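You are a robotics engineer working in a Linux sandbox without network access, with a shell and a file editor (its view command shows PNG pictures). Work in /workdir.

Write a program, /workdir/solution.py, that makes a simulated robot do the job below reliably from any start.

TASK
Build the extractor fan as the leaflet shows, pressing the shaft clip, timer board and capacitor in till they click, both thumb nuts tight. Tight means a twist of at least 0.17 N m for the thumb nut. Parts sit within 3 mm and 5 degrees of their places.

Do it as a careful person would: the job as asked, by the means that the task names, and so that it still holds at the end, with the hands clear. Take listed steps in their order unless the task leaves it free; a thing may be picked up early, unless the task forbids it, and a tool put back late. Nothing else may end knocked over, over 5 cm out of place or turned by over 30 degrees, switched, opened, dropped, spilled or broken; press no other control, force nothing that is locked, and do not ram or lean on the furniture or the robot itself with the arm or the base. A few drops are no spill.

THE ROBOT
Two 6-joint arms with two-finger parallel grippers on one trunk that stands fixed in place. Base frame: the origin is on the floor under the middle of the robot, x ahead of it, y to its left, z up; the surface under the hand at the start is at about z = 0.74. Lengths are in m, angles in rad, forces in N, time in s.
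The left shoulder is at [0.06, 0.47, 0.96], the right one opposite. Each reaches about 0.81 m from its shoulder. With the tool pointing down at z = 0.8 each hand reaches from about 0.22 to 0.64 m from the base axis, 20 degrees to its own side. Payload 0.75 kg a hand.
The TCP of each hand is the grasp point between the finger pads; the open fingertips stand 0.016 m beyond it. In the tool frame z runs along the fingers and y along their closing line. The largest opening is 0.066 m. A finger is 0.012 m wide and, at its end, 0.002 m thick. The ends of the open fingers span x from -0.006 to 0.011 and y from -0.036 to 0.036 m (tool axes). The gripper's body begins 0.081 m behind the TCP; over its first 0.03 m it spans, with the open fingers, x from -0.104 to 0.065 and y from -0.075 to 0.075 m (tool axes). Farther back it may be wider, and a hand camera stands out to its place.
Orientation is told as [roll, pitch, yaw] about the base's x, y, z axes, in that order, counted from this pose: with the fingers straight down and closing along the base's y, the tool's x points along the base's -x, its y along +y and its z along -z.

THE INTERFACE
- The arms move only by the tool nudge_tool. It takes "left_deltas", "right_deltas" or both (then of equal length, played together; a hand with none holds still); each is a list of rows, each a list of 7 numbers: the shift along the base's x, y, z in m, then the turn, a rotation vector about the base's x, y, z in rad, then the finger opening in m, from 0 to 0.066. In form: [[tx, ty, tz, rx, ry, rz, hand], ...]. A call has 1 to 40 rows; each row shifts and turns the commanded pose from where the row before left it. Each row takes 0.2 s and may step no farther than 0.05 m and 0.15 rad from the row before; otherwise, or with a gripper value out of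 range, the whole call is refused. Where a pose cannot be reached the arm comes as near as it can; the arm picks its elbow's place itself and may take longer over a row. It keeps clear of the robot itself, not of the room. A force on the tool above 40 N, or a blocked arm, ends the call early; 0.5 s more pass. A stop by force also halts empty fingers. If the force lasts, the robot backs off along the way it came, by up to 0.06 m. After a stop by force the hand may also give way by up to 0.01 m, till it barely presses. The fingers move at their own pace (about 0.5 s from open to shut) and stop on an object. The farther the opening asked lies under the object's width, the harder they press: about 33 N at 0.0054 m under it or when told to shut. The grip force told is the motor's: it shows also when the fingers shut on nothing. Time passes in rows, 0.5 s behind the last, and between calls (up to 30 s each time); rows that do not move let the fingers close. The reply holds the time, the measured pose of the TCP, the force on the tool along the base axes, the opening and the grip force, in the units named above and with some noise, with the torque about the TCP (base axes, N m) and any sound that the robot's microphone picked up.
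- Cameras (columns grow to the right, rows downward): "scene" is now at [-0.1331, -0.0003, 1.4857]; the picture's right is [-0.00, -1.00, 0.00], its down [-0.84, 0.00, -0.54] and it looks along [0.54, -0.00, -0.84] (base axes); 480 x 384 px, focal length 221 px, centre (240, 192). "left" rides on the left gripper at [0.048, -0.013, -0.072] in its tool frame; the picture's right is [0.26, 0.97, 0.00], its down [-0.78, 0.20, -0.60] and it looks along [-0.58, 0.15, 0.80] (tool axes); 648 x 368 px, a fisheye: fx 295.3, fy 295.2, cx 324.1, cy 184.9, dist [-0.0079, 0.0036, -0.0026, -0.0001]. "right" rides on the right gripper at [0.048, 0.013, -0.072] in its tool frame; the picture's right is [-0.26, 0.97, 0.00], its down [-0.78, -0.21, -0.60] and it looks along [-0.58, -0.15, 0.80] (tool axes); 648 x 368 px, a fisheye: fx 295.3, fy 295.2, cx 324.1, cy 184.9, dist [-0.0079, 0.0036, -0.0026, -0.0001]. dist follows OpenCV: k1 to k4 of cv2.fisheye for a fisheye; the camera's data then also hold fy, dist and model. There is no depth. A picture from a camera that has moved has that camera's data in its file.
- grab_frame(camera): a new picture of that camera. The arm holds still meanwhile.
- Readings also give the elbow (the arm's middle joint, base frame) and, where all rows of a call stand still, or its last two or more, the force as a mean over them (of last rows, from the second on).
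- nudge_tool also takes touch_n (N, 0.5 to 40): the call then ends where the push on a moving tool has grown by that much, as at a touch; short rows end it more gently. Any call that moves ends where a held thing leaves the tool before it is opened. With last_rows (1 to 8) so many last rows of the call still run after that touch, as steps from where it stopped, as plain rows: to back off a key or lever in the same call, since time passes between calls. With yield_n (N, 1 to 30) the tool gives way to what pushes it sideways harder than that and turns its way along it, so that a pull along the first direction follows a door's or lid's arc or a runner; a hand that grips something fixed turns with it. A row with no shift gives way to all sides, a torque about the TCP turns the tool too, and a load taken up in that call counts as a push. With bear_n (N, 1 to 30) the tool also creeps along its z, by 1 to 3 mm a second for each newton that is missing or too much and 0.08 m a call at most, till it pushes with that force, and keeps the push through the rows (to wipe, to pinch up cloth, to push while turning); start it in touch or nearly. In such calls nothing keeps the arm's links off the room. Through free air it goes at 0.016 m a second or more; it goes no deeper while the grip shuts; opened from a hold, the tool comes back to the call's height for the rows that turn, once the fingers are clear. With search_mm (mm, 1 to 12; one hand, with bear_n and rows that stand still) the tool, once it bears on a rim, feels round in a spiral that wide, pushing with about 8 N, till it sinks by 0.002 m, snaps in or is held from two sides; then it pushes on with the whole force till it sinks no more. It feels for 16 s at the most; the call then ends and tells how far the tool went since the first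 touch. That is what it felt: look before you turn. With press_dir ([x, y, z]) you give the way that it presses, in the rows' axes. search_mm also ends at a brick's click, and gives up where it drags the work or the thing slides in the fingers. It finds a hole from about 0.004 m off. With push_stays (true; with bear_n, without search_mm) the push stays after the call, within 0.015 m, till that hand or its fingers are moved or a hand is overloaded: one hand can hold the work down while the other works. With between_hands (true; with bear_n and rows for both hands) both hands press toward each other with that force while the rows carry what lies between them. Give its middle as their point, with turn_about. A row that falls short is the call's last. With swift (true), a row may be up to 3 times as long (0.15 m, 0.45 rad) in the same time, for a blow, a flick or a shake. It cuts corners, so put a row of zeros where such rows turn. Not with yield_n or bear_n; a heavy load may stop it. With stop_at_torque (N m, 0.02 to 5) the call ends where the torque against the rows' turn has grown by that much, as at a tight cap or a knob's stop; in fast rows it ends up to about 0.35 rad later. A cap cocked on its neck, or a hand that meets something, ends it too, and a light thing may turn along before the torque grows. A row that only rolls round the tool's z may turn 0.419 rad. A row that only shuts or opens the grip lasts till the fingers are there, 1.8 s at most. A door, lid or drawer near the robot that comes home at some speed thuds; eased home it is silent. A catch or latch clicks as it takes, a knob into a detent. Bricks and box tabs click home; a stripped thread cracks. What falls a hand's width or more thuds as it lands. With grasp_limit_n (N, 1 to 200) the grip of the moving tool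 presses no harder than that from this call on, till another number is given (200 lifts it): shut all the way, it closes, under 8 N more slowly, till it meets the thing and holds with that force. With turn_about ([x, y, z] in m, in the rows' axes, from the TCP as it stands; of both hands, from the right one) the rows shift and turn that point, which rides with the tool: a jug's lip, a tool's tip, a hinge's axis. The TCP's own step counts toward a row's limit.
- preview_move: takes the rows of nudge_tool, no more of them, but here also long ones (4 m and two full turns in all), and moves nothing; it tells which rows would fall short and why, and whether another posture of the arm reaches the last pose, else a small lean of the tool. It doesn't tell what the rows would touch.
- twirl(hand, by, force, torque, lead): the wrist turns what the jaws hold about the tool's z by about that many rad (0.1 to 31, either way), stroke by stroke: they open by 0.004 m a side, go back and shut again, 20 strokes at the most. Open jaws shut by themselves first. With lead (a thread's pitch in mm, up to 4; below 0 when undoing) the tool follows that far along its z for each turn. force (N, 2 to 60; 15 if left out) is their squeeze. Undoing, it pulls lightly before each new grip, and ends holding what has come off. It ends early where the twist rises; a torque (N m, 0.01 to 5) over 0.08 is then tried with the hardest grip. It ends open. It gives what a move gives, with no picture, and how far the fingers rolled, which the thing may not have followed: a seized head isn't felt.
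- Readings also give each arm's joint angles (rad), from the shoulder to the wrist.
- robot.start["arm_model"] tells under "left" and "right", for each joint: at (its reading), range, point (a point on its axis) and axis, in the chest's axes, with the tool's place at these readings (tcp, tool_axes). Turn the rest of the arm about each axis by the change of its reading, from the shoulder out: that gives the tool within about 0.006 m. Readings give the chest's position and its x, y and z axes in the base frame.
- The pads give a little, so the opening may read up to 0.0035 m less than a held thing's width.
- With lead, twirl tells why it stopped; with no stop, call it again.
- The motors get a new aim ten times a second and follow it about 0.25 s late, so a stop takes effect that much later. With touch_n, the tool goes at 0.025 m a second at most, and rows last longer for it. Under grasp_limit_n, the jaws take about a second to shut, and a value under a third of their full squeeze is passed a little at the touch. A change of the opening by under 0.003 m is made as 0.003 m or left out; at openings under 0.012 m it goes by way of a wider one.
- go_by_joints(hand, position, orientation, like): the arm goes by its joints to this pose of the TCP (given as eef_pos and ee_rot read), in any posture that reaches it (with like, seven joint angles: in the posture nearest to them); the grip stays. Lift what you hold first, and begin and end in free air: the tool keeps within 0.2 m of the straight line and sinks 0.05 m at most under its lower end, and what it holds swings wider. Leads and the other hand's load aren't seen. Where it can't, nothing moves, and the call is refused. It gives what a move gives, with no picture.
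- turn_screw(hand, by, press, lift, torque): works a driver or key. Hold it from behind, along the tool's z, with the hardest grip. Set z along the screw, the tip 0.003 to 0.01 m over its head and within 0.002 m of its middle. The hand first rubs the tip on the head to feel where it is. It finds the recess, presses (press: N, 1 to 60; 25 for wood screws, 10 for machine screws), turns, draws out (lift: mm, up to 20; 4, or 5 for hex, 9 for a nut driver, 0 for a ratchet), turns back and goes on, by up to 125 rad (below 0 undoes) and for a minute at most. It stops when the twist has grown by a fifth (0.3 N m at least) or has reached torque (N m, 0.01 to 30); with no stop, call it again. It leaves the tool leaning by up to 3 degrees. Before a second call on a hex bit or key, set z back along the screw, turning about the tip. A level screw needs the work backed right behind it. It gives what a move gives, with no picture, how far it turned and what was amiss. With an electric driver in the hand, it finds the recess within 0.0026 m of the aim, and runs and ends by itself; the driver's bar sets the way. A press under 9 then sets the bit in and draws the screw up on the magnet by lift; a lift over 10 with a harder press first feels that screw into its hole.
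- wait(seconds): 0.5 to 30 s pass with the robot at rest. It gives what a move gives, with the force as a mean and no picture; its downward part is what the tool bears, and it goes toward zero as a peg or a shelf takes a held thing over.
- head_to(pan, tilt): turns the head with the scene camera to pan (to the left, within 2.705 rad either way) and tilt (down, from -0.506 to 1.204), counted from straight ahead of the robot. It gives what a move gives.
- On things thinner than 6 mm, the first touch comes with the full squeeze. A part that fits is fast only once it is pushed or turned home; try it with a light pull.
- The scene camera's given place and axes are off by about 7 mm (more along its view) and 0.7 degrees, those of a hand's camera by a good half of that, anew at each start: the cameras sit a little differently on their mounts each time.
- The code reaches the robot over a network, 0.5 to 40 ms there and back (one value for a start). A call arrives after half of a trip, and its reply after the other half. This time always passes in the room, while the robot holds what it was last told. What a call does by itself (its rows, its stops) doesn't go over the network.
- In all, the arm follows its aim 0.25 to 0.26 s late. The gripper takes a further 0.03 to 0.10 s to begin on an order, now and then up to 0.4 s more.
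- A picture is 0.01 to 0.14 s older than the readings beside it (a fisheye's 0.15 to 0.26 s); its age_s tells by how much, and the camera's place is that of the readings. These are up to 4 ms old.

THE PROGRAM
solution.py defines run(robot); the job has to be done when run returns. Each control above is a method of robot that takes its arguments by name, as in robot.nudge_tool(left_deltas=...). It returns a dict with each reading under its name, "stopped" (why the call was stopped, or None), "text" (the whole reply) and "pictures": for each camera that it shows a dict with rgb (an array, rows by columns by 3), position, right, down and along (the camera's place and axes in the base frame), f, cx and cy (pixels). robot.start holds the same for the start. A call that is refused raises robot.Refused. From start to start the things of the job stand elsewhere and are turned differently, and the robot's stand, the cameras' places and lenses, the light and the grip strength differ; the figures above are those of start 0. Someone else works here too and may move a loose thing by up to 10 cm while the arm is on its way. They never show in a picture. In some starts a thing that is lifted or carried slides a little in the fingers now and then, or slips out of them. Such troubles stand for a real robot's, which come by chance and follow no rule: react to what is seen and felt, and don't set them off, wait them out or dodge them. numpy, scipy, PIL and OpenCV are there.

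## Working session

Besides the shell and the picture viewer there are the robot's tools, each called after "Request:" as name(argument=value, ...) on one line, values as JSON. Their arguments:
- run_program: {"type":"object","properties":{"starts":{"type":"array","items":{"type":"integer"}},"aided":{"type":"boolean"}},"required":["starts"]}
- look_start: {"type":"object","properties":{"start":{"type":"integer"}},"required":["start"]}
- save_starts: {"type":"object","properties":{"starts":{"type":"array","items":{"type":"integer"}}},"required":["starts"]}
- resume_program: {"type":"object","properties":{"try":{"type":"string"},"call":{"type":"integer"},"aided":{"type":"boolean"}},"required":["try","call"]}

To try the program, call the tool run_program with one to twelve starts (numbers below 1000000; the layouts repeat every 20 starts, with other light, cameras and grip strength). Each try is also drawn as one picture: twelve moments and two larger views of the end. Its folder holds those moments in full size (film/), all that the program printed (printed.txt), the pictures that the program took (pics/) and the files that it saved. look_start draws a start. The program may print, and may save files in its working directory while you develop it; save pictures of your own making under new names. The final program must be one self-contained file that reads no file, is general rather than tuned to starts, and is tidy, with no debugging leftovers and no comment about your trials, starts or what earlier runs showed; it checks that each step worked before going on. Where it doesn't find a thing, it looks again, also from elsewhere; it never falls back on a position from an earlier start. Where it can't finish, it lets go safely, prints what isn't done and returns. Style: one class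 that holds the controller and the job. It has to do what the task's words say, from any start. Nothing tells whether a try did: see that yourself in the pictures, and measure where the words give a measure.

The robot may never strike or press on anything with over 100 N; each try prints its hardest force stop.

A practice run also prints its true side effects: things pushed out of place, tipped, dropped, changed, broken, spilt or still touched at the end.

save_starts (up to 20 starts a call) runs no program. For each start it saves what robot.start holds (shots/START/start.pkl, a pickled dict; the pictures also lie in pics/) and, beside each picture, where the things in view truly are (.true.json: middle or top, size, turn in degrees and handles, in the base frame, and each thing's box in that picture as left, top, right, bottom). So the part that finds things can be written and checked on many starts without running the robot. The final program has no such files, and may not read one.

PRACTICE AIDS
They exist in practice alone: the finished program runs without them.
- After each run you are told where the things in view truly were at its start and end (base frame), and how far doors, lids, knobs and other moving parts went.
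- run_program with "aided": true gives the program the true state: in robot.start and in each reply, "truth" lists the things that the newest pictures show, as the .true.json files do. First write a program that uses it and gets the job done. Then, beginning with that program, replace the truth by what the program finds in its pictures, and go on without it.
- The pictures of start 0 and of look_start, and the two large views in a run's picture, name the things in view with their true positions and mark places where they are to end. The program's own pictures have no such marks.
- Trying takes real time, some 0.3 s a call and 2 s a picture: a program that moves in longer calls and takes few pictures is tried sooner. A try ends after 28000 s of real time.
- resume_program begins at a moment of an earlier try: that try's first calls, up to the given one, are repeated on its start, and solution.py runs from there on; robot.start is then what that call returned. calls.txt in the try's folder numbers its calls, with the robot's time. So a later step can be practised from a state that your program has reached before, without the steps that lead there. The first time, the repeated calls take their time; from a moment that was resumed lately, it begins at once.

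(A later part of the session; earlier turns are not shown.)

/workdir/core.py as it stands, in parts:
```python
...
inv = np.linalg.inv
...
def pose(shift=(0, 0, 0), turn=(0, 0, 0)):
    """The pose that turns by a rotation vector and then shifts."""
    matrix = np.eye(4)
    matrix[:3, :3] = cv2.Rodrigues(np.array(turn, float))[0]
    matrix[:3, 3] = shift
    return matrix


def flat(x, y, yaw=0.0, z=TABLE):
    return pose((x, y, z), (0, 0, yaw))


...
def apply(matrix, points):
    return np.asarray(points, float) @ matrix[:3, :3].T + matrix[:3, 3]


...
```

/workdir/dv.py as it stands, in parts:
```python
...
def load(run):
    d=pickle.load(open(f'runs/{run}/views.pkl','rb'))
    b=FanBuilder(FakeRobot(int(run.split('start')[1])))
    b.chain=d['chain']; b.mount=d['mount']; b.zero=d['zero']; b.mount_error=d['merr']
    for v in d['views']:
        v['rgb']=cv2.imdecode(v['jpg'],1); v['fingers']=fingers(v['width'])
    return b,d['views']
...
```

```bash
cd /workdir && grep -vE "\] (lower|bear|candidate|study|face)" runs/019_start0/out.txt | cut -c1-200
```

```text
[0 0s] ===== find_parts
[62 157s] errors {'housing': 4, 'cover': 2, 'board': 4, 'flap': 6, 'ring': 2, 'impeller': 3, 'filter': 4, 'capacitor': 3, 'mount': 4, 'clip': 3, 'nut 1': 4, 'nut 2': 4, 'motor': 4, 'holder': 6}
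[62 157s] ===== place_housing
[62 157s] stand [295.  30.] -90.0 ['motor'] 16.47 [  inf 19.54 16.47 16.87 17.12 17.29 17.26 18.72 17.61 19.97 16.94 23.57]
[62 157s] route motor left 0 1.62 [450.  60. 740.] True
[65 171s] spot motor [ 0.11  0.94 -0.86] [ 0.02  0.02 -0.  ] found 79 match 0.74
[69 175s] spot motor [ 0.27  0.04 -0.34] [ 0.06 -0.   -0.  ] found 80 match 0.78
[75 183s] grip motor 5.0 33.4 [-0.82  0.41 -0.71 -0.   -0.   -0.01]
[77 185s] hold motor [-0.16  0.79  0.33] [-0.29  0.04  0.03] found 32 match 0.81
[79 187s] hold motor [-0.01  0.06  0.09] [ 0.07 -0.01  0.  ] found 32 match 0.83
[88 200s] route housing left 32 3.76 [295.  30. 740.] True
[90 203s] spot housing [0.02 0.11 0.39] [ 0.09 -0.02  0.13] found 200 match 0.79
[94 207s] spot housing [-0.28  0.21  0.04] [-0.01 -0.06  0.1 ] found 195 match 0.76
[100 216s] grip housing 6.5 32.9 [-0.66 -1.44  0.07  0.   -0.   -0.  ]
[102 218s] hold housing [-0.77 -0.61  0.08] [-0.54 -0.59  1.98] found 157 match 0.76
[103 220s]   !! nudge_tool stopped in row 5 (left hand): the held thing left the tool; the commanded pose is now the measured one ['stopped in row 5 (left hand): the held thing left the tool; the comm
[103 220s] LOST housing
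[105 222s] found again housing [5.89 8.87 0.02]
[105 222s] stand [295.  30.] -90.0 [] 12.97 [  inf 16.04 12.97 13.37 13.68 16.21 13.79 14.27 16.43 18.23 16.98 16.44]
[105 222s] route housing left 32 3.26 [295.  30. 740.] True
[107 241s] spot housing [-0.16  0.13  0.32] [ 0.06 -0.1   0.02] found 204 match 0.82
[111 245s] spot housing [ 0.24 -0.01 -0.02] [ 0.04 -0.14 -0.  ] found 196 match 0.77
[117 254s] grip housing 6.5 32.5 [ 0.46 -0.23  0.76  0.    0.   -0.01]
[119 256s] hold housing [-0.32  0.59 -0.25] [-1.55 -0.82  2.96] found 159 match 0.77
[121 264s] hold housing [-0.08  0.01 -0.01] [-0.29 -0.1   0.18] found 159 match 0.77
[150 315s] LOST housing
[169 427s] found again housing [-348.46  -94.89   -1.91]
[169 427s] stand [295.01  29.81] -90.06 [] 8.79 [ 8.79 11.42 12.15 11.71 15.08 11.87 12.25 12.19 15.01 14.8  14.9  17.4 ]
[169 427s] ===== install mount
[169 427s] route mount left 0 1.86 [295.01  51.81 742.11] True
[171 460s] spot mount [ 0.16  0.92 -0.02] [-0.    0.03 -0.  ] found 71 match 0.55
[174 462s] spot mount [ 0.16 -0.2   0.35] [ 0.   -0.02 -0.  ] found 54 match 0.51
[177 467s] grip mount 4.5 16.1 [-0.91  0.09  0.58  0.   -0.   -0.  ]
[179 469s] hold mount [ 0.17  0.83 -0.06] [-0.82 -0.56  0.07] found 57 match 0.70
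[181 473s] hold mount [ 0.01 -0.06  0.09] [-0.22 -0.23 -0.  ] found 55 match 0.68
[181 473s] spot housing [0.29 0.61 0.45] [-0.02  0.02  0.01] found 185 match 0.92
[188 480s] hold mount [ 0.46 -0.02  0.47] [-0.13 -1.49  0.07] found 43 match 0.53
[188 480s] hold mount [ 0.24 -0.06 -0.39] [-0.77 -2.68  0.96] found 44 match 0.54
[188 480s] spot housing [0.31 0.5  0.32] [ 0.09 -0.03 -0.01] found 103 match 0.84
[200 497s] inserted mount [0. 0. 0.] 1.41
[205 504s] pressed mount -0.51 
[209 510s] spot housing [-0.95  1.14 -0.28] [-0.07  0.08  0.18] found 223 match 0.82
[225 532s] tamped mount -9.38 
[228 535s] spot housing [ 1.33 -1.51  0.18] [-0.   -0.    0.06] found 190 match 0.83
[228 535s] spot mount [ 0.11 -0.9   2.48] [-0.93  0.51  0.  ] found 66 match 0.49
[228 535s] seated mount [-0.16 -0.58  2.18] 0.99
[228 535s] misfit mount 0.75 False
[228 535s] TRUE mount [-22.   -0.5  14. ] -18 4 H (array([303.,  30., 782.]), -90.0)
[228 535s] ===== install flap
[228 535s] route flap right 11 2.9 [359.88  79.59 742.97] True
[231 546s] spot flap [-2.12 -1.31 -0.04] [0.1  0.14 1.13] found 54 match 0.68
[235 550s] spot flap [0.07 0.38 0.16] [-0.    0.04  0.09] found 56 match 0.70
[241 558s] grip flap 1.6 33.0 [-1.05 -1.23 -0.81  0.01 -0.    0.  ]
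[243 560s] hold flap [ 0.58 -1.15 -0.58] [ 2.38  2.18 -0.82] found 17 match 0.29
[243 560s] hold flap [-0.29 -3.06 -2.7 ] [ 1.1  -2.19 -0.3 ] found 48 match 0.87
[245 564s] hold flap [-0.28 -0.11 -0.21] [-0.52 -0.21 -0.01] found 51 match 0.94
[245 564s] spot housing [-0.59  3.55  1.8 ] [ 0.08  0.21 -0.36] found 148 match 0.96
[253 572s] hold flap [0.23 0.01 0.1 ] [0.13 0.14 0.09] found 52 match 0.93
[253 572s] spot housing [-0.09 -0.07  0.33] [0.02 0.13 0.1 ] found 150 match 0.91
[280 611s] inserted flap [0. 0. 0.] 29.11
[289 625s] pressed flap 3.05 
[293 630s] spot housing [-0.91 -1.36 -0.14] [-0.    0.04 -0.02] found 183 match 0.96
[293 630s] spot flap [0.32 0.47 0.25] [-0.11  0.31 -0.18] found 39 match 0.66
[293 630s] seated flap [ 2.8  -0.72  3.2 ] 0.57
[293 630s] misfit flap 1.44 False
[293 630s] TRUE flap [-48.   63.5  35. ] 0 0 H (array([302.,  29., 782.]), -90.0)
[293 630s] ===== install motor
[293 630s] route motor left 0 1.76 [294.13  54.74 744.88] True
[296 641s] spot motor [ 0.28 -3.12 -0.75] [ 0.07 -0.03 -0.  ] found 83 match 0.79
[300 644s] spot motor [ 0.26 -0.22 -0.43] [0.01 0.02 0.  ] found 76 match 0.73
[306 652s] grip motor 5.0 33.2 [ 0.26 -0.15 -0.07  0.    0.   -0.  ]
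[308 654s] hold motor [ 0.37  0.18 -0.01] [-0.05  0.25 -0.  ] found 29 match 0.77
[310 658s] hold motor [-0.24 -0.04 -0.18] [-0.01  0.09  0.  ] found 20 match 0.54
[310 658s] hold motor [-0.87 -0.22  0.07] [-0.69  4.09  0.09] found 21 match 0.58
[310 658s] spot housing [ 0.49 -3.6  -2.19] [ 0.08 -0.08  0.2 ] found 166 match 0.86
[318 667s] hold motor [-0.02  0.03  0.21] [ 0.07 -0.06 -0.  ] found 19 match 0.51
[318 667s] hold motor [ 2.23 -0.63  1.13] [-0.63 -3.18 -0.06] found 28 match 0.55
[318 667s] spot housing [0.   0.14 0.09] [ 0.03 -0.1  -0.01] found 137 match 0.85
[333 688s] inserted motor [0. 0. 0.] -0.57
[338 696s] pressed motor -0.57 
[342 700s] spot housing [-0.79  0.32 -0.17] [-0.18 -0.06  0.04] found 206 match 0.83
[342 700s] spot motor [0.23 0.14 1.11] [0.04 0.2  0.  ] found 79 match 0.74
[342 700s] seated motor [-0.15 -0.14  0.43] 0.1
[342 700s] misfit motor 0.16 False
[342 700s] TRUE motor [-22.   -0.5  27. ] 151 0 H (array([301.,  29., 782.]), -90.0)
[342 700s] ===== install impeller
[342 700s] route impeller left 0 2.22 [293.83  51.59 764.53] True
[344 706s] spot impeller [0.03 0.86 0.22] [ 0.03 -0.07 -0.  ] found 206 match 0.88
[346 707s] spot impeller [-0.16  0.11  0.17] [ 0.03 -0.07  0.  ] found 170 match 0.91
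[352 715s] grip impeller 14.5 33.1 [ 0.74 -0.54  0.03  0.    0.01 -0.  ]
[354 717s] hold impeller [-0.18 -0.22  0.24] [-0.03 -0.14  0.01] found 123 match 0.84
[356 723s] hold impeller [-0.04 -0.04  0.07] [-0.16  0.06 -0.  ] found 110 match 0.76
[356 723s] spot housing [0.18 0.09 0.09] [ 0.15 -0.02  0.02] found 141 match 0.91
[363 730s] hold impeller [ 0.   -0.   -0.02] [-0.09 -0.09 -0.  ] found 116 match 0.80
[363 730s] spot housing [-0.05 -0.14 -0.05] [-0.01 -0.03  0.04] found 135 match 0.94
[375 747s] inserted impeller [0. 0. 0.] 0.33
[379 753s] pressed impeller 0.22 
[383 757s] spot housing [-0.23  0.01  0.14] [-0.07  0.01 -0.06] found 210 match 0.90
[383 757s] spot impeller [ 0.08 -0.19  0.  ] [ 0.36  0.2  -0.  ] found 174 match 0.79
[383 757s] seated impeller [1.13 0.49 0.22] 0.23
[383 757s] misfit impeller 0.42 False
[383 757s] TRUE impeller [-21.    0.5  36. ] -25 0 H (array([301.,  29., 782.]), -90.0)
[383 757s] ===== install clip
[383 757s] route clip left 0 2.09 [294.21  50.32 779.74] True
[385 762s] spot clip [ 0.59  1.46 -0.37] [ 0.   -0.03  0.  ] found 34 match 0.83
[389 766s] spot clip [ 0.21 -0.13 -0.6 ] [-0.   -0.03 -0.  ] found 35 match 0.85
[393 771s] grip clip 13.8 33.3 [-1.33  0.15  0.47  0.   -0.01 -0.  ]
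[395 774s] hold clip [-0.53  0.3  -0.18] [-0.06 -0.63  0.02] found 12 match 0.61
[397 779s] hold clip [-0.11  0.29  0.09] [-0.09 -0.53  0.01] found 16 match 0.82
[397 779s] spot housing [-0.04  0.    0.03] [0.04 0.01 0.03] found 146 match 0.93
[405 787s] hold clip [-0.   -0.02 -0.28] [-0.    0.38 -0.  ] found 16 match 0.80
[405 787s] spot housing [ 0.27  0.24 -0.23] [ 0.01 -0.05  0.04] found 132 match 0.94
[415 801s] inserted clip [0. 0. 0.] 1.74
[418 806s]   !! nudge_tool None ['heard: snap']
[419 807s] pressed clip 0.73 heard: snap
[423 812s] spot housing [ 0.15 -0.57  0.11] [-0.08  0.   -0.05] found 208 match 0.88
[423 812s] spot clip [-0.87  0.71  0.04] [ 0.06 -0.08  0.  ] found 24 match 0.86
[423 812s] seated clip [0.9  0.28 0.87] 0.26
[423 812s] misfit clip 0.43 True
[423 812s] TRUE clip [-21.    0.5  48. ] 241 0 H (array([301.,  29., 782.]), -90.0)
[423 812s] ===== install board
[423 812s] route board right 12 5.04 [260.43 -30.9  744.41] True
[426 822s] spot board [3.44 0.04 0.19] [-0.62 -2.5   2.23] found 77 match 0.84
[430 826s] spot board [-0.08 -0.16 -0.01] [ 0.01 -0.04  0.02] found 70 match 0.86
[436 834s] grip board 0.8 32.8 [ 0.89  0.81  1.01 -0.01 -0.    0.01]
[438 836s] hold board [ 0.43 -1.08 -1.21] [-1.22  0.14 -0.67] found 38 match 0.87
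[440 843s] hold board [ 0.28 -0.23 -0.17] [-0.58 -1.06  0.05] found 29 match 0.68
[440 843s] spot housing [-3.06  6.35  2.46] [-0.07  0.42 -0.19] found 180 match 0.92
[448 851s] hold board [-0.07  0.06  0.05] [ 0.2   0.38 -0.04] found 28 match 0.66
[448 851s] spot housing [ 0.19 -0.18  0.07] [-0.    0.14 -0.15] found 182 match 0.81
[458 865s] inserted board [0. 0. 0.] 5.52
[460 868s]   !! nudge_tool None ['heard: snap']
[461 869s] pressed board 4.61 heard: snap
[465 874s] spot housing [-0.07  0.03 -0.13] [-0.07 -0.04 -0.22] found 192 match 0.90
[465 874s] spot board [ 0.64 -0.3  -0.88] [ 0.43  0.12 -0.19] found 50 match 0.68
[465 874s] seated board [0.1  0.88 3.69] 0.49
[465 874s] misfit board 1.26 True
[465 874s] TRUE board [ 66.  -34.5  35. ] -1 0 H (array([301.,  29., 782.]), -90.0)
[465 874s] ===== install capacitor
[465 874s] route capacitor right 16 7.92 [420. -60. 740.] False
[467 885s] spot capacitor [1.07 2.83 0.45] [-0.13 -0.04  0.13] found 135 match 0.90
[471 889s] spot capacitor [-0.08 -0.28  0.03] [-0.07 -0.02 -0.03] found 132 match 0.88
[477 897s] grip capacitor 23.6 33.3 [ 0.35 -0.08 -0.75  0.    0.    0.  ]
[479 899s] hold capacitor [-0.77 -1.12 -1.78] [-0.27 -0.14 -0.34] found 60 match 0.48
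[479 899s] hold capacitor [-0.74 -2.69 -0.27] [ 1.29 -0.21 -1.85] found 107 match 0.72
[481 907s] hold capacitor [ 0.26 -0.41  0.33] [0.7  0.95 0.7 ] found 101 match 0.68
[488 917s] route capacitor right 0 2.7 [316.57 -24.79 744.93] True
[490 924s] spot capacitor [5.69 3.06 0.1 ] [ 0.23 -0.03 -0.  ] found 143 match 0.95
[494 927s] spot capacitor [ 0.25 -0.1   0.17] [ 0.08 -0.13 -0.01] found 141 match 0.94
[497 932s] grip capacitor 23.6 32.8 [-0.98  0.05 -0.06  0.   -0.01  0.  ]
[499 934s] hold capacitor [ 1.24 -0.96 -1.04] [ 0.45 -1.6  -0.05] found 54 match 0.43
[499 934s] hold capacitor [ 0.2  -2.49 -0.57] [-1.9  -0.35 -4.42] found 104 match 0.81
[501 940s] hold capacitor [-0.16 -0.09  0.41] [-0.04  0.13 -0.01] found 101 match 0.79
[501 940s] spot housing [-0.3  -4.56  0.03] [ 0.05 -0.22 -0.17] found 171 match 0.93
[507 946s] hold capacitor [ 0.12  0.03 -0.21] [ 0.12 -0.    0.  ] found 102 match 0.79
[507 946s] spot housing [-0.34 -0.18  0.09] [-0.01 -0.05 -0.02] found 155 match 0.88
[517 959s] inserted capacitor [0. 0. 0.] 10.37
[521 965s]   !! nudge_tool None ['heard: snap']
[522 966s] pressed capacitor -0.52 heard: snap
[526 971s] spot housing [-0.59 -0.2   0.06] [ 0.   -0.06 -0.2 ] found 180 match 0.90
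[526 971s] spot capacitor [0.98 0.15 0.3 ] [-0.69  0.16  0.  ] found 122 match 0.95
[526 971s] seated capacitor [ 0.64  0.76 -0.3 ] 0.9
[526 971s] misfit capacitor 0.35 True
[526 971s] TRUE capacitor [58.75 26.53 31.  ] -34 1 H (array([300.,  28., 782.]), -91.0)
[526 971s] ===== install ring
[526 971s] route ring left 0 2.54 [290.39  52.56 791.52] True
[529 981s] spot ring [-0.25  0.43  0.78] [-0.01 -0.06  0.01] found 115 match 0.92
[531 982s] spot ring [-0.27  0.28 -0.02] [-0.06  0.08 -0.  ] found 112 match 0.92
[537 990s] grip ring 51.0 18.8 [ 2.29  0.44  1.56 -0.    0.01  0.  ]
[539 992s] hold ring [ 0.77  0.72 -0.02] [-0.05 -0.04 -0.08] found 110 match 0.95
[541 999s] hold ring [-0.01  0.01  0.28] [ 0.  -0.1 -0. ] found 87 match 0.75
[541 999s] spot housing [ 2.93 -1.24 -2.35] [0.12 0.01 0.4 ] found 113 match 0.91
[549 1007s] hold ring [-0.01  0.02 -0.02] [ 0.04  0.14 -0.  ] found 92 match 0.79
[549 1007s] spot housing [ 0.09 -0.47 -0.12] [ 0.03 -0.08  0.03] found 128 match 0.86
[558 1020s] inserted ring [0. 0. 0.] -0.17
[561 1024s] pressed ring -0.26 
[565 1028s] spot housing [ 0.08 -0.23  0.1 ] [ 0.02 -0.01 -0.01] found 187 match 0.89
[565 1028s] spot ring [-0.12 -0.08 -0.11] [ 0.07 -0.02  0.  ] found 101 match 0.91
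[565 1028s] seated ring [-0.27 -0.48 -0.38] 0.1
[565 1028s] misfit ring 0.22 False
[565 1028s] TRUE ring [-22.79  -0.9   57.  ] 213 0 H (array([300.,  28., 782.]), -91.0)
[565 1028s] ===== install filter
[565 1028s] route filter right 0 2.95 [292.84  50.75 791.89] True
[568 1038s] spot filter [0.45 1.76 0.7 ] [0.01 0.02 0.01] found 120 match 0.83
[571 1041s] spot filter [-0.24 -0.16  0.23] [0.02 0.01 0.  ] found 108 match 0.75
[577 1049s] grip filter 55.8 19.0 [-0.05 -0.64  0.02  0.    0.    0.  ]
[579 1051s] hold filter [ 1.85 -1.57 -2.1 ] [ 0.73  2.03 -0.02] found 34 match 0.25
[579 1051s] hold filter [ 0.82 -3.22 -0.03] [-0.44  0.36 -0.52] found 101 match 0.78
[581 1056s] hold filter [-0.   -0.03 -0.01] [ 0.02 -0.04 -0.  ] found 96 match 0.74
[581 1056s] spot housing [-1.48  4.39 -0.23] [-0.28  0.34 -0.22] found 142 match 0.93
[588 1063s] hold filter [0.01 0.01 0.14] [-0.05  0.29  0.  ] found 93 match 0.72
[588 1063s] spot housing [0.52 1.69 2.44] [ 0.3   0.09 -0.12] found 173 match 0.84
[599 1078s] inserted filter [0. 0. 0.] -0.3
[602 1082s] pressed filter -0.29 
[606 1087s] spot housing [-0.16 -0.17 -0.74] [0.   0.05 0.08] found 176 match 0.95
[606 1087s] spot filter [0.22 0.5  0.57] [-0.25 -0.04  0.  ] found 131 match 0.91
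[606 1087s] seated filter [-0.98 -0.42  0.17] 0.1
[606 1087s] misfit filter 0.36 False
[606 1087s] TRUE filter [-22.79  -0.9   60.  ] 247 0 H (array([300.,  28., 782.]), -91.0)
[606 1087s] ===== install cover
[606 1087s] route cover right 8 2.48 [292.08  34.48 786.39] True
[608 1090s] spot housing [-0.12 -0.1   0.45] [-0.09 -0.04 -0.07] found 214 match 0.92
[610 1095s] spot cover [-0.22 -0.05  0.19] [0.12 0.07 0.03] found 229 match 0.79
[614 1098s] spot cover [-0.31  0.27  0.08] [0.13 0.05 0.06] found 199 match 0.77
[619 1105s] grip cover 34.5 32.8 [ 0.41  0.   -0.24 -0.    0.    0.  ]
[621 1107s] hold cover [-0.14 -1.75  0.98] [ 1.05 -0.71  0.17] found 138 match 0.63
[623 1112s] hold cover [ 0.2  -0.84 -0.08] [-0.71 -0.17 -0.2 ] found 147 match 0.68
[631 1121s] hold cover [ 0.02 -0.08 -0.02] [-0.07 -0.03 -0.05] found 149 match 0.68
[643 1137s] inserted cover [0. 0. 0.] -0.68
[646 1141s] pressed cover -0.65 
[650 1146s] spot cover [ 0.18 -0.22  0.29] [-0.07 -0.03  0.21] found 228 match 0.80
[650 1146s] spot cover [-0.01 -0.3   0.55] [-0.28 -0.02 -0.03] found 226 match 0.80
[650 1146s] seated cover [ 0.51 -0.01 -0.21] 0.26
[650 1146s] misfit cover 0.18 False
[650 1146s] TRUE cover [ 0.21 -0.5  66.  ] 181 0 H (array([300.,  28., 782.]), -91.0)
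[650 1146s] ===== install nut 1
[650 1146s] route nut 1 left 1 2.37 [351.69 -41.41 817.94] True
[653 1156s] spot nut 1 [0.43 1.14 0.04] [ 0.01 -0.   -0.  ] found 53 match 0.89
[657 1160s] spot nut 1 [-0.16 -0.12  0.01] [ 0.01  0.02 -0.  ] found 51 match 0.86
[660 1164s] grip nut 1 22.3 33.4 [-0.65  0.34 -0.02 -0.   -0.   -0.01]
[662 1166s] hold nut 1 [ 0.01  0.59 -0.12] [-0.04  1.01 -0.03] found 39 match 0.84
[664 1171s] hold nut 1 [-0.17  0.06  0.19] [-0.04  0.41  0.01] found 26 match 0.56
[664 1171s] spot cover [ 1.   -4.93 -2.02] [ 0.21  0.18 -0.32] found 61 match 0.75
[668 1175s] hold nut 1 [-0.08  0.05  0.11] [-0.03 -0.07  0.  ] found 26 match 0.56
[668 1175s] spot cover [-0.08  0.23 -0.31] [0.02 0.03 0.05] found 48 match 0.68
[678 1188s] inserted nut 1 [0. 0. 0.] 0.77
[681 1192s] pressed nut 1 0.75 
[685 1197s] spot cover [-0.32 -0.6  -0.17] [-0.05 -0.01  0.39] found 48 match 0.90
[685 1197s] spot nut 1 [-0.54 -0.52 -0.39] [ 0.15 -0.19 -0.  ] found 40 match 0.66
[685 1197s] seated nut 1 [ 0.51 -0.25  0.37] 0.37
[685 1197s] misfit nut 1 0.23 False
[685 1197s] TRUE nut 1 [-310.   218.5    7. ] -18 0 H (array([300.,  28., 782.]), -90.0)
[685 1197s] TRUE nut 1 [75.  59.5 84. ] 169 0 H (array([300.,  28., 782.]), -90.0)
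[685 1197s] ===== install nut 2
[685 1197s] route nut 2 left 0 2.11 [233.56 104.22 816.87] True
[687 1203s] spot nut 2 [0.08 1.33 0.62] [-0.   -0.02  0.  ] found 52 match 0.86
[689 1204s] spot nut 2 [ 0.01 -0.14  0.  ] [-0.    0.01 -0.  ] found 47 match 0.79
[693 1209s] grip nut 2 22.8 33.2 [ 0.16  0.16  0.28 -0.    0.    0.  ]
[695 1212s] hold nut 2 [0.33 0.49 0.26] [ 0.06  0.76 -0.05] found 34 match 0.70
[697 1217s] hold nut 2 [ 0.23  0.01 -0.15] [ 0.09  0.36 -0.  ] found 20 match 0.43
[697 1217s] hold nut 2 [ 0.44 -0.11 -0.5 ] [0.83 0.81 0.29] found 21 match 0.45
[697 1217s] spot cover [-0.73  0.04  0.86] [ 0.02 -0.12  0.03] found 110 match 0.75
[704 1224s] hold nut 2 [ 0.06 -0.02 -0.18] [-0.01 -0.01  0.  ] found 16 match 0.35
[704 1224s] hold nut 2 [ 0.22 -0.11 -0.5 ] [-0.09  0.39  0.29] found 16 match 0.35
[704 1224s] spot cover [0.14 0.08 0.19] [ 0.02 -0.03  0.04] found 102 match 0.77
[715 1239s] inserted nut 2 [0. 0. 0.] -1.89
[718 1243s] pressed nut 2 -1.89 
[722 1248s] spot cover [ 0.17 -0.59 -0.39] [ 0.21 -0.22  0.04] found 270 match 0.82
[722 1248s] spot nut 2 [-0.27 -0.04 -0.14] [ 0.02 -0.06 -0.  ] found 22 match 0.36
[722 1248s] seated nut 2 [ 0.12  0.19 -2.02] 0.12
[722 1248s] misfit nut 2 0.68 False
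[722 1248s] TRUE nut 2 [-76.  -59.5  84. ] -72 0 H (array([300.,  28., 782.]), -90.0)
[722 1248s] TRUE nut 2 [75.  59.5 84. ] 168 0 H (array([300.,  28., 782.]), -90.0)
[722 1248s] ===== tighten nut 1
[724 1254s] spot cover [1.39 2.75 0.3 ] [ 0.02 -0.49  0.12] found 255 match 0.76
[724 1254s] brace left 0.44 [-87.27  69.35  84.36] 0.84
[737 1279s] spot cover [ 3.35  2.92 -0.8 ] [-0.06 -0.05 -1.22] found 86 match 0.31
[746 1291s] turn nut 1 1.08 1.12 0.03 0.0 21.9 [-1.59, -2.84, -0.05]
[747 1294s] turn nut 1 2.16 0.04 0.04 0.01 21.9 [-1.01, -1.63, -2.15]
[748 1296s] turn nut 1 3.2 -1.0 0.04 0.0 21.9 [-1.89, -0.1, -0.13]
[749 1299s] turn nut 1 4.26 -2.06 0.03 -0.01 21.9 [2.25, 5.15, -0.64]
[750 1300s] turn nut 1 4.4 -2.2 0.08 0.04 21.9 [1.91, 5.33, -0.49]
[758 1317s] turn nut 1 5.3 1.3 0.08 0.04 21.9 [0.16, -0.14, 0.38]
[759 1320s] turn nut 1 6.22 0.38 0.03 -0.01 21.9 [-0.62, -0.21, -3.3]
[760 1322s] turn nut 1 7.32 -0.72 0.04 0.0 21.9 [-2.28, -1.59, -2.77]
[761 1325s] turn nut 1 8.4 -1.8 0.08 0.04 21.9 [-0.72, 0.31, -4.91]
[762 1326s] turn nut 1 8.8 -2.2 0.04 0.0 21.9 [-0.26, 0.64, -4.32]
[766 1339s] turn nut 1 9.88 1.12 -0.01 -0.05 21.9 [-2.18, -3.27, -0.03]
[767 1342s] turn nut 1 10.98 0.02 0.02 -0.02 21.9 [-4.39, -5.41, 2.55]
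[768 1344s] turn nut 1 12.08 -1.08 0.09 0.05 21.9 [-0.53, 1.37, -0.03]
[769 1347s] turn nut 1 12.96 -1.96 0.09 0.05 21.9 [-0.27, 0.71, 0.24]
[770 1348s] turn nut 1 13.2 -2.2 0.0 -0.04 21.9 [-0.36, 1.06, -0.21]
[775 1362s] turn nut 1 14.3 1.1 0.04 0.0 21.9 [-0.93, -1.23, 0.2]
[776 1364s] turn nut 1 15.38 0.02 0.05 0.01 21.9 [-3.46, -4.9, 0.38]
[777 1367s] turn nut 1 16.42 -1.02 0.09 0.05 21.9 [-0.88, 2.17, 0.23]
[778 1369s] turn nut 1 17.3 -1.9 0.05 0.01 21.9 [-0.22, 1.36, 0.19]
[779 1371s] turn nut 1 17.6 -2.2 0.05 0.01 21.9 [-0.09, 1.19, -0.1]
[787 1388s] turn nut 1 18.64 1.16 0.04 0.0 21.9 [-0.6, -2.64, -0.11]
[788 1391s] turn nut 1 19.72 0.08 0.07 0.03 21.9 [-0.65, -1.73, 0.29]
[789 1393s] turn nut 1 20.68 -0.88 0.08 0.04 21.9 [-1.77, 0.11, -0.17]
[790 1396s] turn nut 1 21.6 -1.8 0.07 0.03 21.9 [-1.43, 0.19, -5.19]
[791 1397s] turn nut 1 22.0 -2.2 0.07 0.03 21.9 [-0.87, 0.64, -4.55]
[796 1411s] turn nut 1 22.96 1.24 0.09 0.05 21.9 [-3.02, -5.4, 2.08]
[797 1413s] turn nut 1 23.84 0.36 0.02 -0.02 21.9 [-0.31, -0.3, -0.15]
[798 1416s] turn nut 1 24.94 -0.74 0.05 0.01 21.9 [-1.8, 0.35, 0.21]
[799 1418s] turn nut 1 25.98 -1.78 0.09 0.05 21.9 [-1.93, -0.49, -4.66]
[800 1420s] turn nut 1 26.4 -2.2 0.05 0.01 21.9 [-0.91, 0.56, -4.33]
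[808 1437s] turn nut 1 27.44 1.16 0.03 -0.01 21.9 [-1.14, -1.67, -1.59]
[809 1440s] turn nut 1 28.54 0.06 0.02 -0.02 21.9 [-3.17, -3.94, 2.92]
[810 1442s] turn nut 1 29.64 -1.04 0.09 0.05 21.9 [-1.33, 0.26, -4.92]
[811 1445s] turn nut 1 30.52 -1.92 0.06 0.02 21.9 [-0.13, 1.79, -4.38]
[812 1446s] turn nut 1 30.8 -2.2 0.07 0.03 21.9 [-0.46, 1.01, -4.82]
[820 1463s] turn nut 1 31.76 1.24 0.06 0.02 21.9 [0.57, -1.09, 1.65]
[821 1466s] turn nut 1 32.76 0.24 0.06 0.02 21.9 [-0.76, 0.46, -0.18]
[822 1468s] turn nut 1 33.76 -0.76 0.09 0.05 21.9 [-2.19, 0.05, -4.37]
[823 1471s] turn nut 1 34.64 -1.64 0.05 0.01 21.9 [-2.2, 0.9, -5.76]
[824 1473s] turn nut 1 35.2 -2.2 0.06 0.02 21.9 [-0.75, 1.26, -4.91]
[829 1487s] turn nut 1 36.2 1.2 0.07 0.03 21.9 [-2.11, -4.79, 1.4]
[830 1489s] turn nut 1 37.16 0.24 0.1 0.06 21.9 [-1.21, -0.29, 0.1]
[834 1495s] turn nut 1 38.0 -0.6 0.05 0.01 21.0 [-2.77, -3.41, 1.08]
[835 1497s] turn nut 1 39.05 -1.65 0.22 0.18 19.9 [-3.21, -0.55, -0.08]
[839 1502s] turn nut 1 39.41 -2.01 0.15 0.11 19.6 [-2.82, 0.35, -0.16]
[843 1506s] turn nut 1 39.6 -2.2 0.18 0.14 19.5 [-2.52, 0.64, -0.14]
[851 1523s]   !! nudge_tool stopped in row 6 (right hand): the held thing left the tool; the commanded pose is now the measured one ['stopped in row 6 (right hand): the held thing left the tool; the c
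[854 1526s] turn nut 1 40.13 1.67 0.01 -0.03 0.0 [-0.18, -0.66, -0.11]
[855 1529s] turn nut 1 41.23 0.57 -0.03 -0.07 0.0 [0.11, -2.37, 0.27]
[856 1531s] turn nut 1 42.33 -0.53 0.03 -0.01 0.0 [2.37, -0.29, 0.59]
[857 1534s] turn nut 1 43.43 -1.63 0.04 0.0 0.0 [-1.25, -4.28, 0.67]
[858 1536s] turn nut 1 44.0 -2.2 0.07 0.03 0.0 [-0.47, -1.82, -0.32]
[865 1550s] FAILED nut 1 is not on its stud
[868 1565s] cpu 242.23
```

View /workdir/runs/019_start0/film.png

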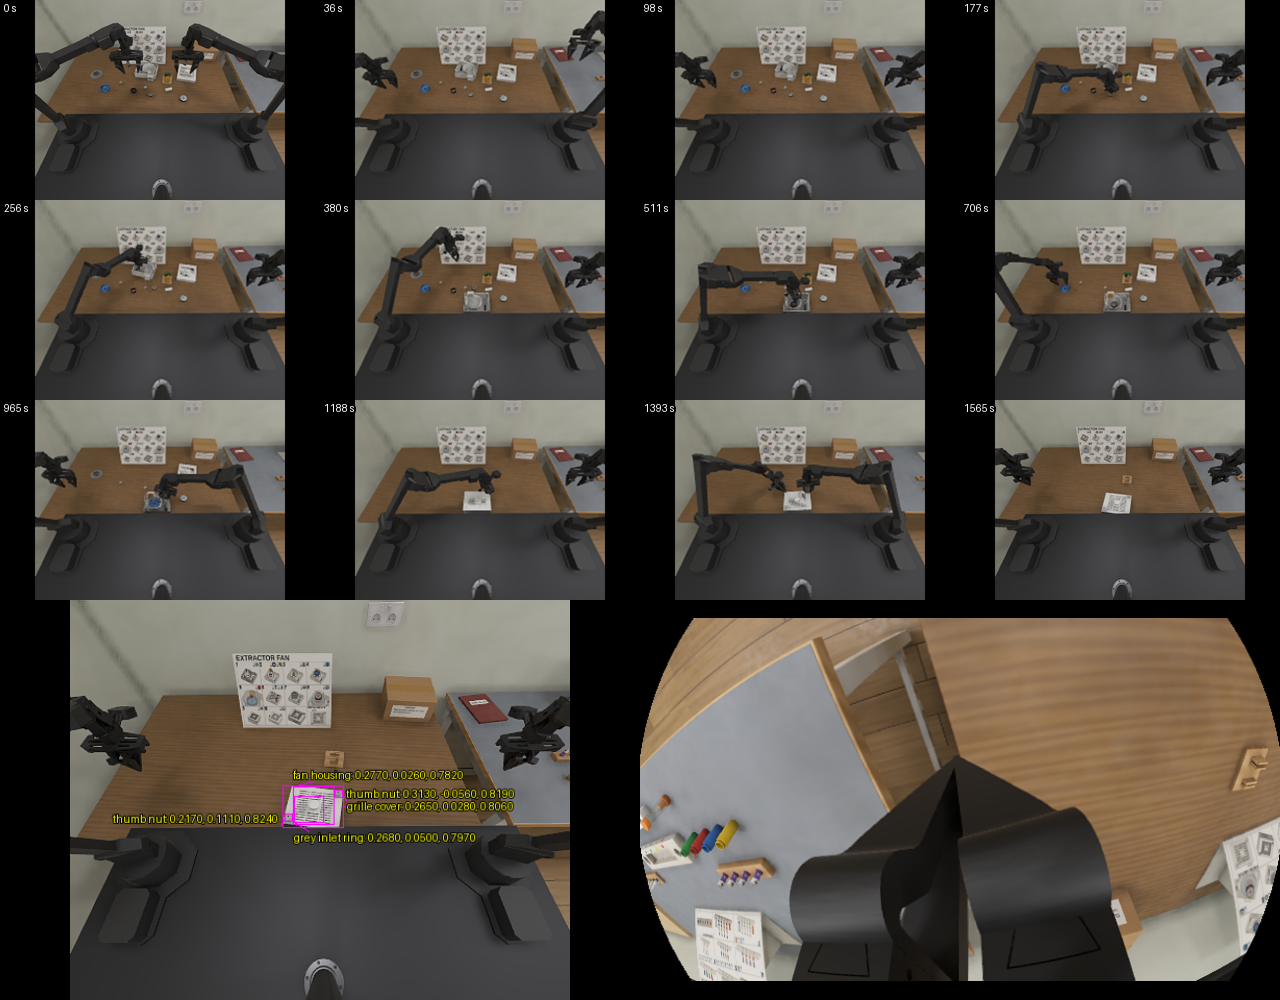

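```bash
cd /workdir && cat dv.py; sed -n '/^\[121/,/^\[169/p' runs/019_start0/out.txt | grep -v lower | cut -c1-160 | head -40; sed -n '/^\[722.*tighten/,/^\[746/p' runs/019_start0/out.txt | cut -c1-160; sed -n '/^\[209/,/^\[225/p' runs/019_start0/out.txt | cut -c1-160; python3 - <<'E'
import json
for t in json.load(open('shots/0/pics/000_scene.true.json')) if 0 else []: pass
import glob
f=glob.glob('shots/0/pics/*scene*.true.json')[0]
d=json.load(open(f))
for t in (d if isinstance(d,list) else d['things']): print(t['name'],t.get('size'),t.get('centre'))
E
```

```text
"dev helpers for offline work"
import pickle,sys,json,glob,cv2,numpy as np
from core import *
import core
np.set_printoptions(precision=2,suppress=True,linewidth=200)
class FakeRobot:
    def __init__(s,start): s.start=pickle.load(open(f'shots/{start%20}/start.pkl','rb'))
def load(run):
    d=pickle.load(open(f'runs/{run}/views.pkl','rb'))
    b=FanBuilder(FakeRobot(int(run.split('start')[1])))
    b.chain=d['chain']; b.mount=d['mount']; b.zero=d['zero']; b.mount_error=d['merr']
    for v in d['views']:
        v['rgb']=cv2.imdecode(v['jpg'],1); v['fingers']=fingers(v['width'])
    return b,d['views']
def feat(v):
    if 'features' not in v: v['features']=features(v['rgb']); v['tints'],v['shown']=tints(v)
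    return v
def overlay(v,items,scale=2,crop=None,blockers=()):
    im=cv2.resize(v['rgb'][...,::-1],None,fx=scale,fy=scale,interpolation=cv2.INTER_CUBIC)
    allp=[]
    for k,(shape,place) in enumerate(items):
        e=visible_edges(v,shape,place,blockers)
        p=project(v['lens'],apply(inv(v['camera']),e[:,:3])); allp.append(p)
        for u in (p+0.5)*scale-0.5: cv2.circle(im,(int(u[0]*16),int(u[1]*16)),12,[(0,0,255),(0,255,0),(255,0,255)][k%3],-1,cv2.LINE_AA,4)
    if crop is not None:
        c=np.vstack(allp).mean(0)*scale if crop is not None and len(np.vstack(allp)) else np.array([324,184])*scale
        im=cv2.getRectSubPix(im,(crop[0],crop[1]),(float(c[0]),float(c[1])))
    return im[::-1,::-1]
def montage(ims,cols,name='pics/m.png'):
    h=max(i.shape[0] for i in ims); w=max(i.shape[1] for i in ims)
    rows=(len(ims)+cols-1)//cols; M=np.zeros((rows*h,cols*w,3),np.uint8)
    for k,i in enumerate(ims): M[k//cols*h:k//cols*h+i.shape[0],k%cols*w:k%cols*w+i.shape[1]]=i
    cv2.imwrite(name,M)
def ortho(v,T,z,xr,yr,s=4,grid=10):
    xs=np.arange(xr[0],xr[1],1/s); ys=np.arange(yr[1],yr[0],-1/s); X,Y=np.meshgrid(xs,ys)
    P=apply(inv(v['camera'])@T,np.dstack([X,Y,np.full_like(X,z)]).reshape(-1,3)); u=project(v['lens'],P).reshape(X.shape+(2,)).astype(np.float32)
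    im=cv2.remap(v['rgb'][...,::-1].copy(),u,None,cv2.INTER_CUBIC)
    if grid:
        for x in range(int(np.ceil(xr[0]/grid))*grid,int(xr[1]),grid):
            for y in range(int(np.ceil(yr[0]/grid))*grid,int(yr[1]),grid): cv2.circle(im,(int((x-xr[0])*s),int((yr[1]-y)*s)),3 if x==0 or y==0 else 1,(0,0,255),-1)
    return im
def show(run,ns,scale=0.9,cols=2,crop=None,name='pics/m.png'):
    b,V=load(run); ims=[]
    for v in V:
        if v['n'] in ns:
            im=np.ascontiguousarray(overlay(v,[(SHAPES[kind_of(n)],T) for n,T in v.get('fits',[])],scale,crop if v.get('fits') else None) if v.get('fits') or not crop else cv2.getRectSubPix(overlay(v,[],scale),crop,(324*scale,184*scale)))
            cv2.putText(im,str(v['n']),(3,15),0,.55,(0,255,255),2); ims.append(im)
    montage(ims,cols,name)
if __name__=='__main__':
    a=sys.argv; show(a[1],eval(a[2]),*map(eval,a[3:]))
[121 264s] hold housing [-0.08  0.01 -0.01] [-0.29 -0.1   0.18] found 159 match 0.77
[131 281s] study left 0 0.1 True
[133 286s] study left 0 0.5 False
[135 290s] study left 0.7 0.45 False
[137 292s] study left 0.9 0 False
[139 295s] study left 1.9 0 False
[142 306s] study right 0 0.1 False
[144 308s] study right 0 0.5 False
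[146 311s] study right 0.7 0.45 False
[148 313s] study right 0.9 0 False
[150 315s] study right 1.9 0 False
[150 315s] LOST housing
[153 325s] candidate housing [784.  88.] 0.38 [0.34]
[153 325s] candidate housing [784. 166.] 0.24 [0.35]
[153 325s] candidate housing [784. 340.] 0.23 [0.28]
[153 325s] candidate housing [712. 346.] 0.13 [0.07]
[153 325s] candidate housing [760. 406.] 0.1 [0.11]
[153 325s] candidate housing [784.  16.] 0.07 [0.28]
[155 347s] candidate housing [784.  88.] 0.35 [0.34, 0.32]
[155 347s] candidate housing [784. 172.] 0.29 [0.31]
[155 347s] candidate housing [772. 262.] 0.24 [0.28]
[155 347s] candidate housing [490. -98.] 0.14 [0.16]
[155 347s] candidate housing [784. 334.] 0.14 [0.17]
[155 347s] candidate housing [754.  22.] 0.11 [0.22]
[155 347s] candidate housing [742. 412.] 0.11 [0.14]
[155 347s] candidate housing [472. -26.] 0.08 [0.16]
[155 347s] candidate housing [496.  58.] 0.06 [0.16]
[157 380s] candidate housing [784.  82.] 0.45 [0.34, 0.35]
[157 380s] candidate housing [784. 292.] 0.31 [0.33]
[157 380s] candidate housing [784. 154.] 0.24 [0.31, 0.29]
[157 380s] candidate housing [784.  10.] 0.22 [0.29, 0.2]
[157 380s] candidate housing [760. 220.] 0.16 [0.25, 0.27]
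[157 380s] candidate housing [466. -44.] 0.11 [0.21]
[157 380s] candidate housing [484.  94.] 0.1 [0.23, 0.04]
[157 380s] candidate housing [ 502. -110.] 0.09 [0.15]
[157 380s] candidate housing [424.  16.] 0.08 [0.22]
[157 380s] candidate housing [526.  34.] 0.07 [0.1]
[169 427s] candidate housing [292.  40.] 0.44 [0.87]
[722 1248s] ===== tighten nut 1
[724 1254s] spot cover [1.39 2.75 0.3 ] [ 0.02 -0.49  0.12] found 255 match 0.76
[724 1254s] brace left 0.44 [-87.27  69.35  84.36] 0.84
[729 1261s] lower [-0.43  0.5   9.56] [-1.89, 0.79, 0.77]
[730 1262s] lower [-0.42  0.39  7.54] [-1.55, 1.08, 0.79]
[731 1264s] lower [0.19 0.1  5.13] [-1.74, 1.16, 1.04]
[732 1266s] lower [ 0.13 -0.58  4.53] [-0.21, -0.04, 2.43]
[733 1267s] lower [ 0.13 -0.78  4.43] [-0.47, 0.11, 3.84]
[734 1269s] lower [ 0.04 -1.09  4.43] [-1.5, 0.56, 5.31]
[737 1279s] spot cover [ 3.35  2.92 -0.8 ] [-0.06 -0.05 -1.22] found 86 match 0.31
[746 1291s] turn nut 1 1.08 1.12 0.03 0.0 21.9 [-1.59, -2.84, -0.05]
[209 510s] spot housing [-0.95  1.14 -0.28] [-0.07  0.08  0.18] found 223 match 0.82
[217 520s] lower [0.09 0.74 7.68] [0.05, 0.02, 0.96]
[218 522s] lower [0.5  0.35 5.87] [-1.95, 2.8, 2.83]
[219 523s] lower [ 1.14 -0.64  5.69] [-0.63, 0.4, 4.09]
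[220 525s] lower [ 0.71 -0.24  3.06] [-2.04, 3.32, 2.16]
[221 526s] lower [ 0.34 -0.65  1.38] [-0.35, 0.2, 4.07]
[222 528s] lower [ 0.94 -0.34  0.06] [-0.28, 0.15, 4.34]
[223 529s] bear 6.0 [-1.19  3.24 -4.97] [1.18, -2.3, 0.23]
[224 531s] bear 12.0 [-0.99  3.82 -9.38] [-3.73, 5.48, 16.74]
[225 532s] tamped mount -9.38 
fan housing [0.18, 0.173, 0.084] [0.628, 0.126, 0.782]
draught flap [0.046, 0.003, 0.062] [0.514, -0.051, 0.781]
rubber motor mount [0.046, 0.046, 0.017] [0.423, 0.221, 0.748]
fan motor [0.036, 0.036, 0.046] [0.38, 0.08, 0.763]
blue impeller [0.076, 0.076, 0.021] [0.449, 0.456, 0.75]
grey inlet ring [0.106, 0.106, 0.014] [0.617, 0.58, 0.747]
round lint filter [0.058, 0.057, 0.014] [0.344, -0.171, 0.747]
grille cover [0.187, 0.157, 0.041] [0.612, -0.231, 0.76]
red shaft clip [0.015, 0.015, 0.012] [0.434, 0.374, 0.746]
timer board [0.013, 0.05, 0.058] [0.555, -0.055, 0.779]
capacitor [0.025, 0.025, 0.054] [0.43, -0.06, 0.752]
thumb nut [0.024, 0.023, 0.014] [0.507, 0.338, 0.747]
thumb nut [0.024, 0.023, 0.014] [0.453, 0.126, 0.747]
small slotted holder [0.08, 0.09, 0.032] [0.536, -0.053, 0.756]
```

```bash
cd /workdir && cat > tv.py <<'E'
"python3 tv.py RUN part[,part] [from to] : true place relative to the housing in each view"
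import sys,pickle,numpy as np
from core import *
np.set_printoptions(precision=1,suppress=True)
d=pickle.load(open(f'runs/{sys.argv[1]}/views.pkl','rb')); lo,hi=(map(int,sys.argv[3:5]) if len(sys.argv)>3 else (0,9999)); last=None
for v in d['views']:
    if not lo<=v['n']<=hi: continue
    H=[t for t in v['truth'] if t['name']=='fan housing']; out=[]
    for p in sys.argv[2].split(','):
        for t in v['truth']:
            if p in t['name']:
                c=np.array(t['centre'])*1000
                if H and p!='housing':
                    h=np.array(H[0]['centre'])*1000; T=flat(h[0],h[1],np.radians(H[0]['yaw']))@pose((0,-11.5,0)); c=apply(inv(T),c)
                out.append(f"{p} {c} yaw {t['yaw']} tilt {t['tilt']}")
    if out!=last: print(v['n'],v['hand'],*out,sep='  ')
    last=out
E
python3 tv.py 019_start0 mount 170 460; python3 tv.py 019_start0 housing,cover 640 900;python3 tv.py 019_start0 housing 60 170; python3 dv.py 019_start0 "(724,737,188,209)" 1.0 2
```

```text
171  left  mount [-191.   132.5    8. ] yaw -94.0 tilt 0
179  left  mount [-191.   134.5   39. ] yaw -93.0 tilt 0
181  left  mount [-19.    0.5  83. ] yaw -108.0 tilt 1
188  left  mount [-23.    0.5  24. ] yaw -108.0 tilt 1
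209  left  mount [-21.    0.5  14. ] yaw -108.0 tilt 4
228  left  mount [-22.   -0.5  14. ] yaw -108.0 tilt 4
293  right  mount [-21.   -0.5  14. ] yaw -108.0 tilt 4
342  left  mount [-22.   -0.5  14. ] yaw -108.0 tilt 4
423  left  mount [-21.    0.5  14. ] yaw -108.0 tilt 4
448  right  mount [-22.    0.5  14. ] yaw -108.0 tilt 4
650  right  housing [300.  28. 782.] yaw -91.0 tilt 0  cover [ 0.2 -0.5 66. ] yaw 90.0 tilt 0
685  left  housing [300.  28. 782.] yaw -90.0 tilt 0  cover [ 0.  -0.5 66. ] yaw 90.0 tilt 0
737  right  housing [300.  28. 782.] yaw -90.0 tilt 0  cover [ 0.   0.5 69. ] yaw 90.0 tilt 3
60  right  housing [628. 126. 782.] yaw 81.0 tilt 0
102  left  housing [624. 127. 799.] yaw 80.0 tilt 2
105  left  housing [625. 139. 782.] yaw 78.0 tilt 0
119  left  housing [622. 142. 803.] yaw 76.0 tilt 3
121  left  housing [301.  30. 802.] yaw -90.0 tilt 2
131  left  housing [302.  30. 782.] yaw -90.0 tilt 0
```

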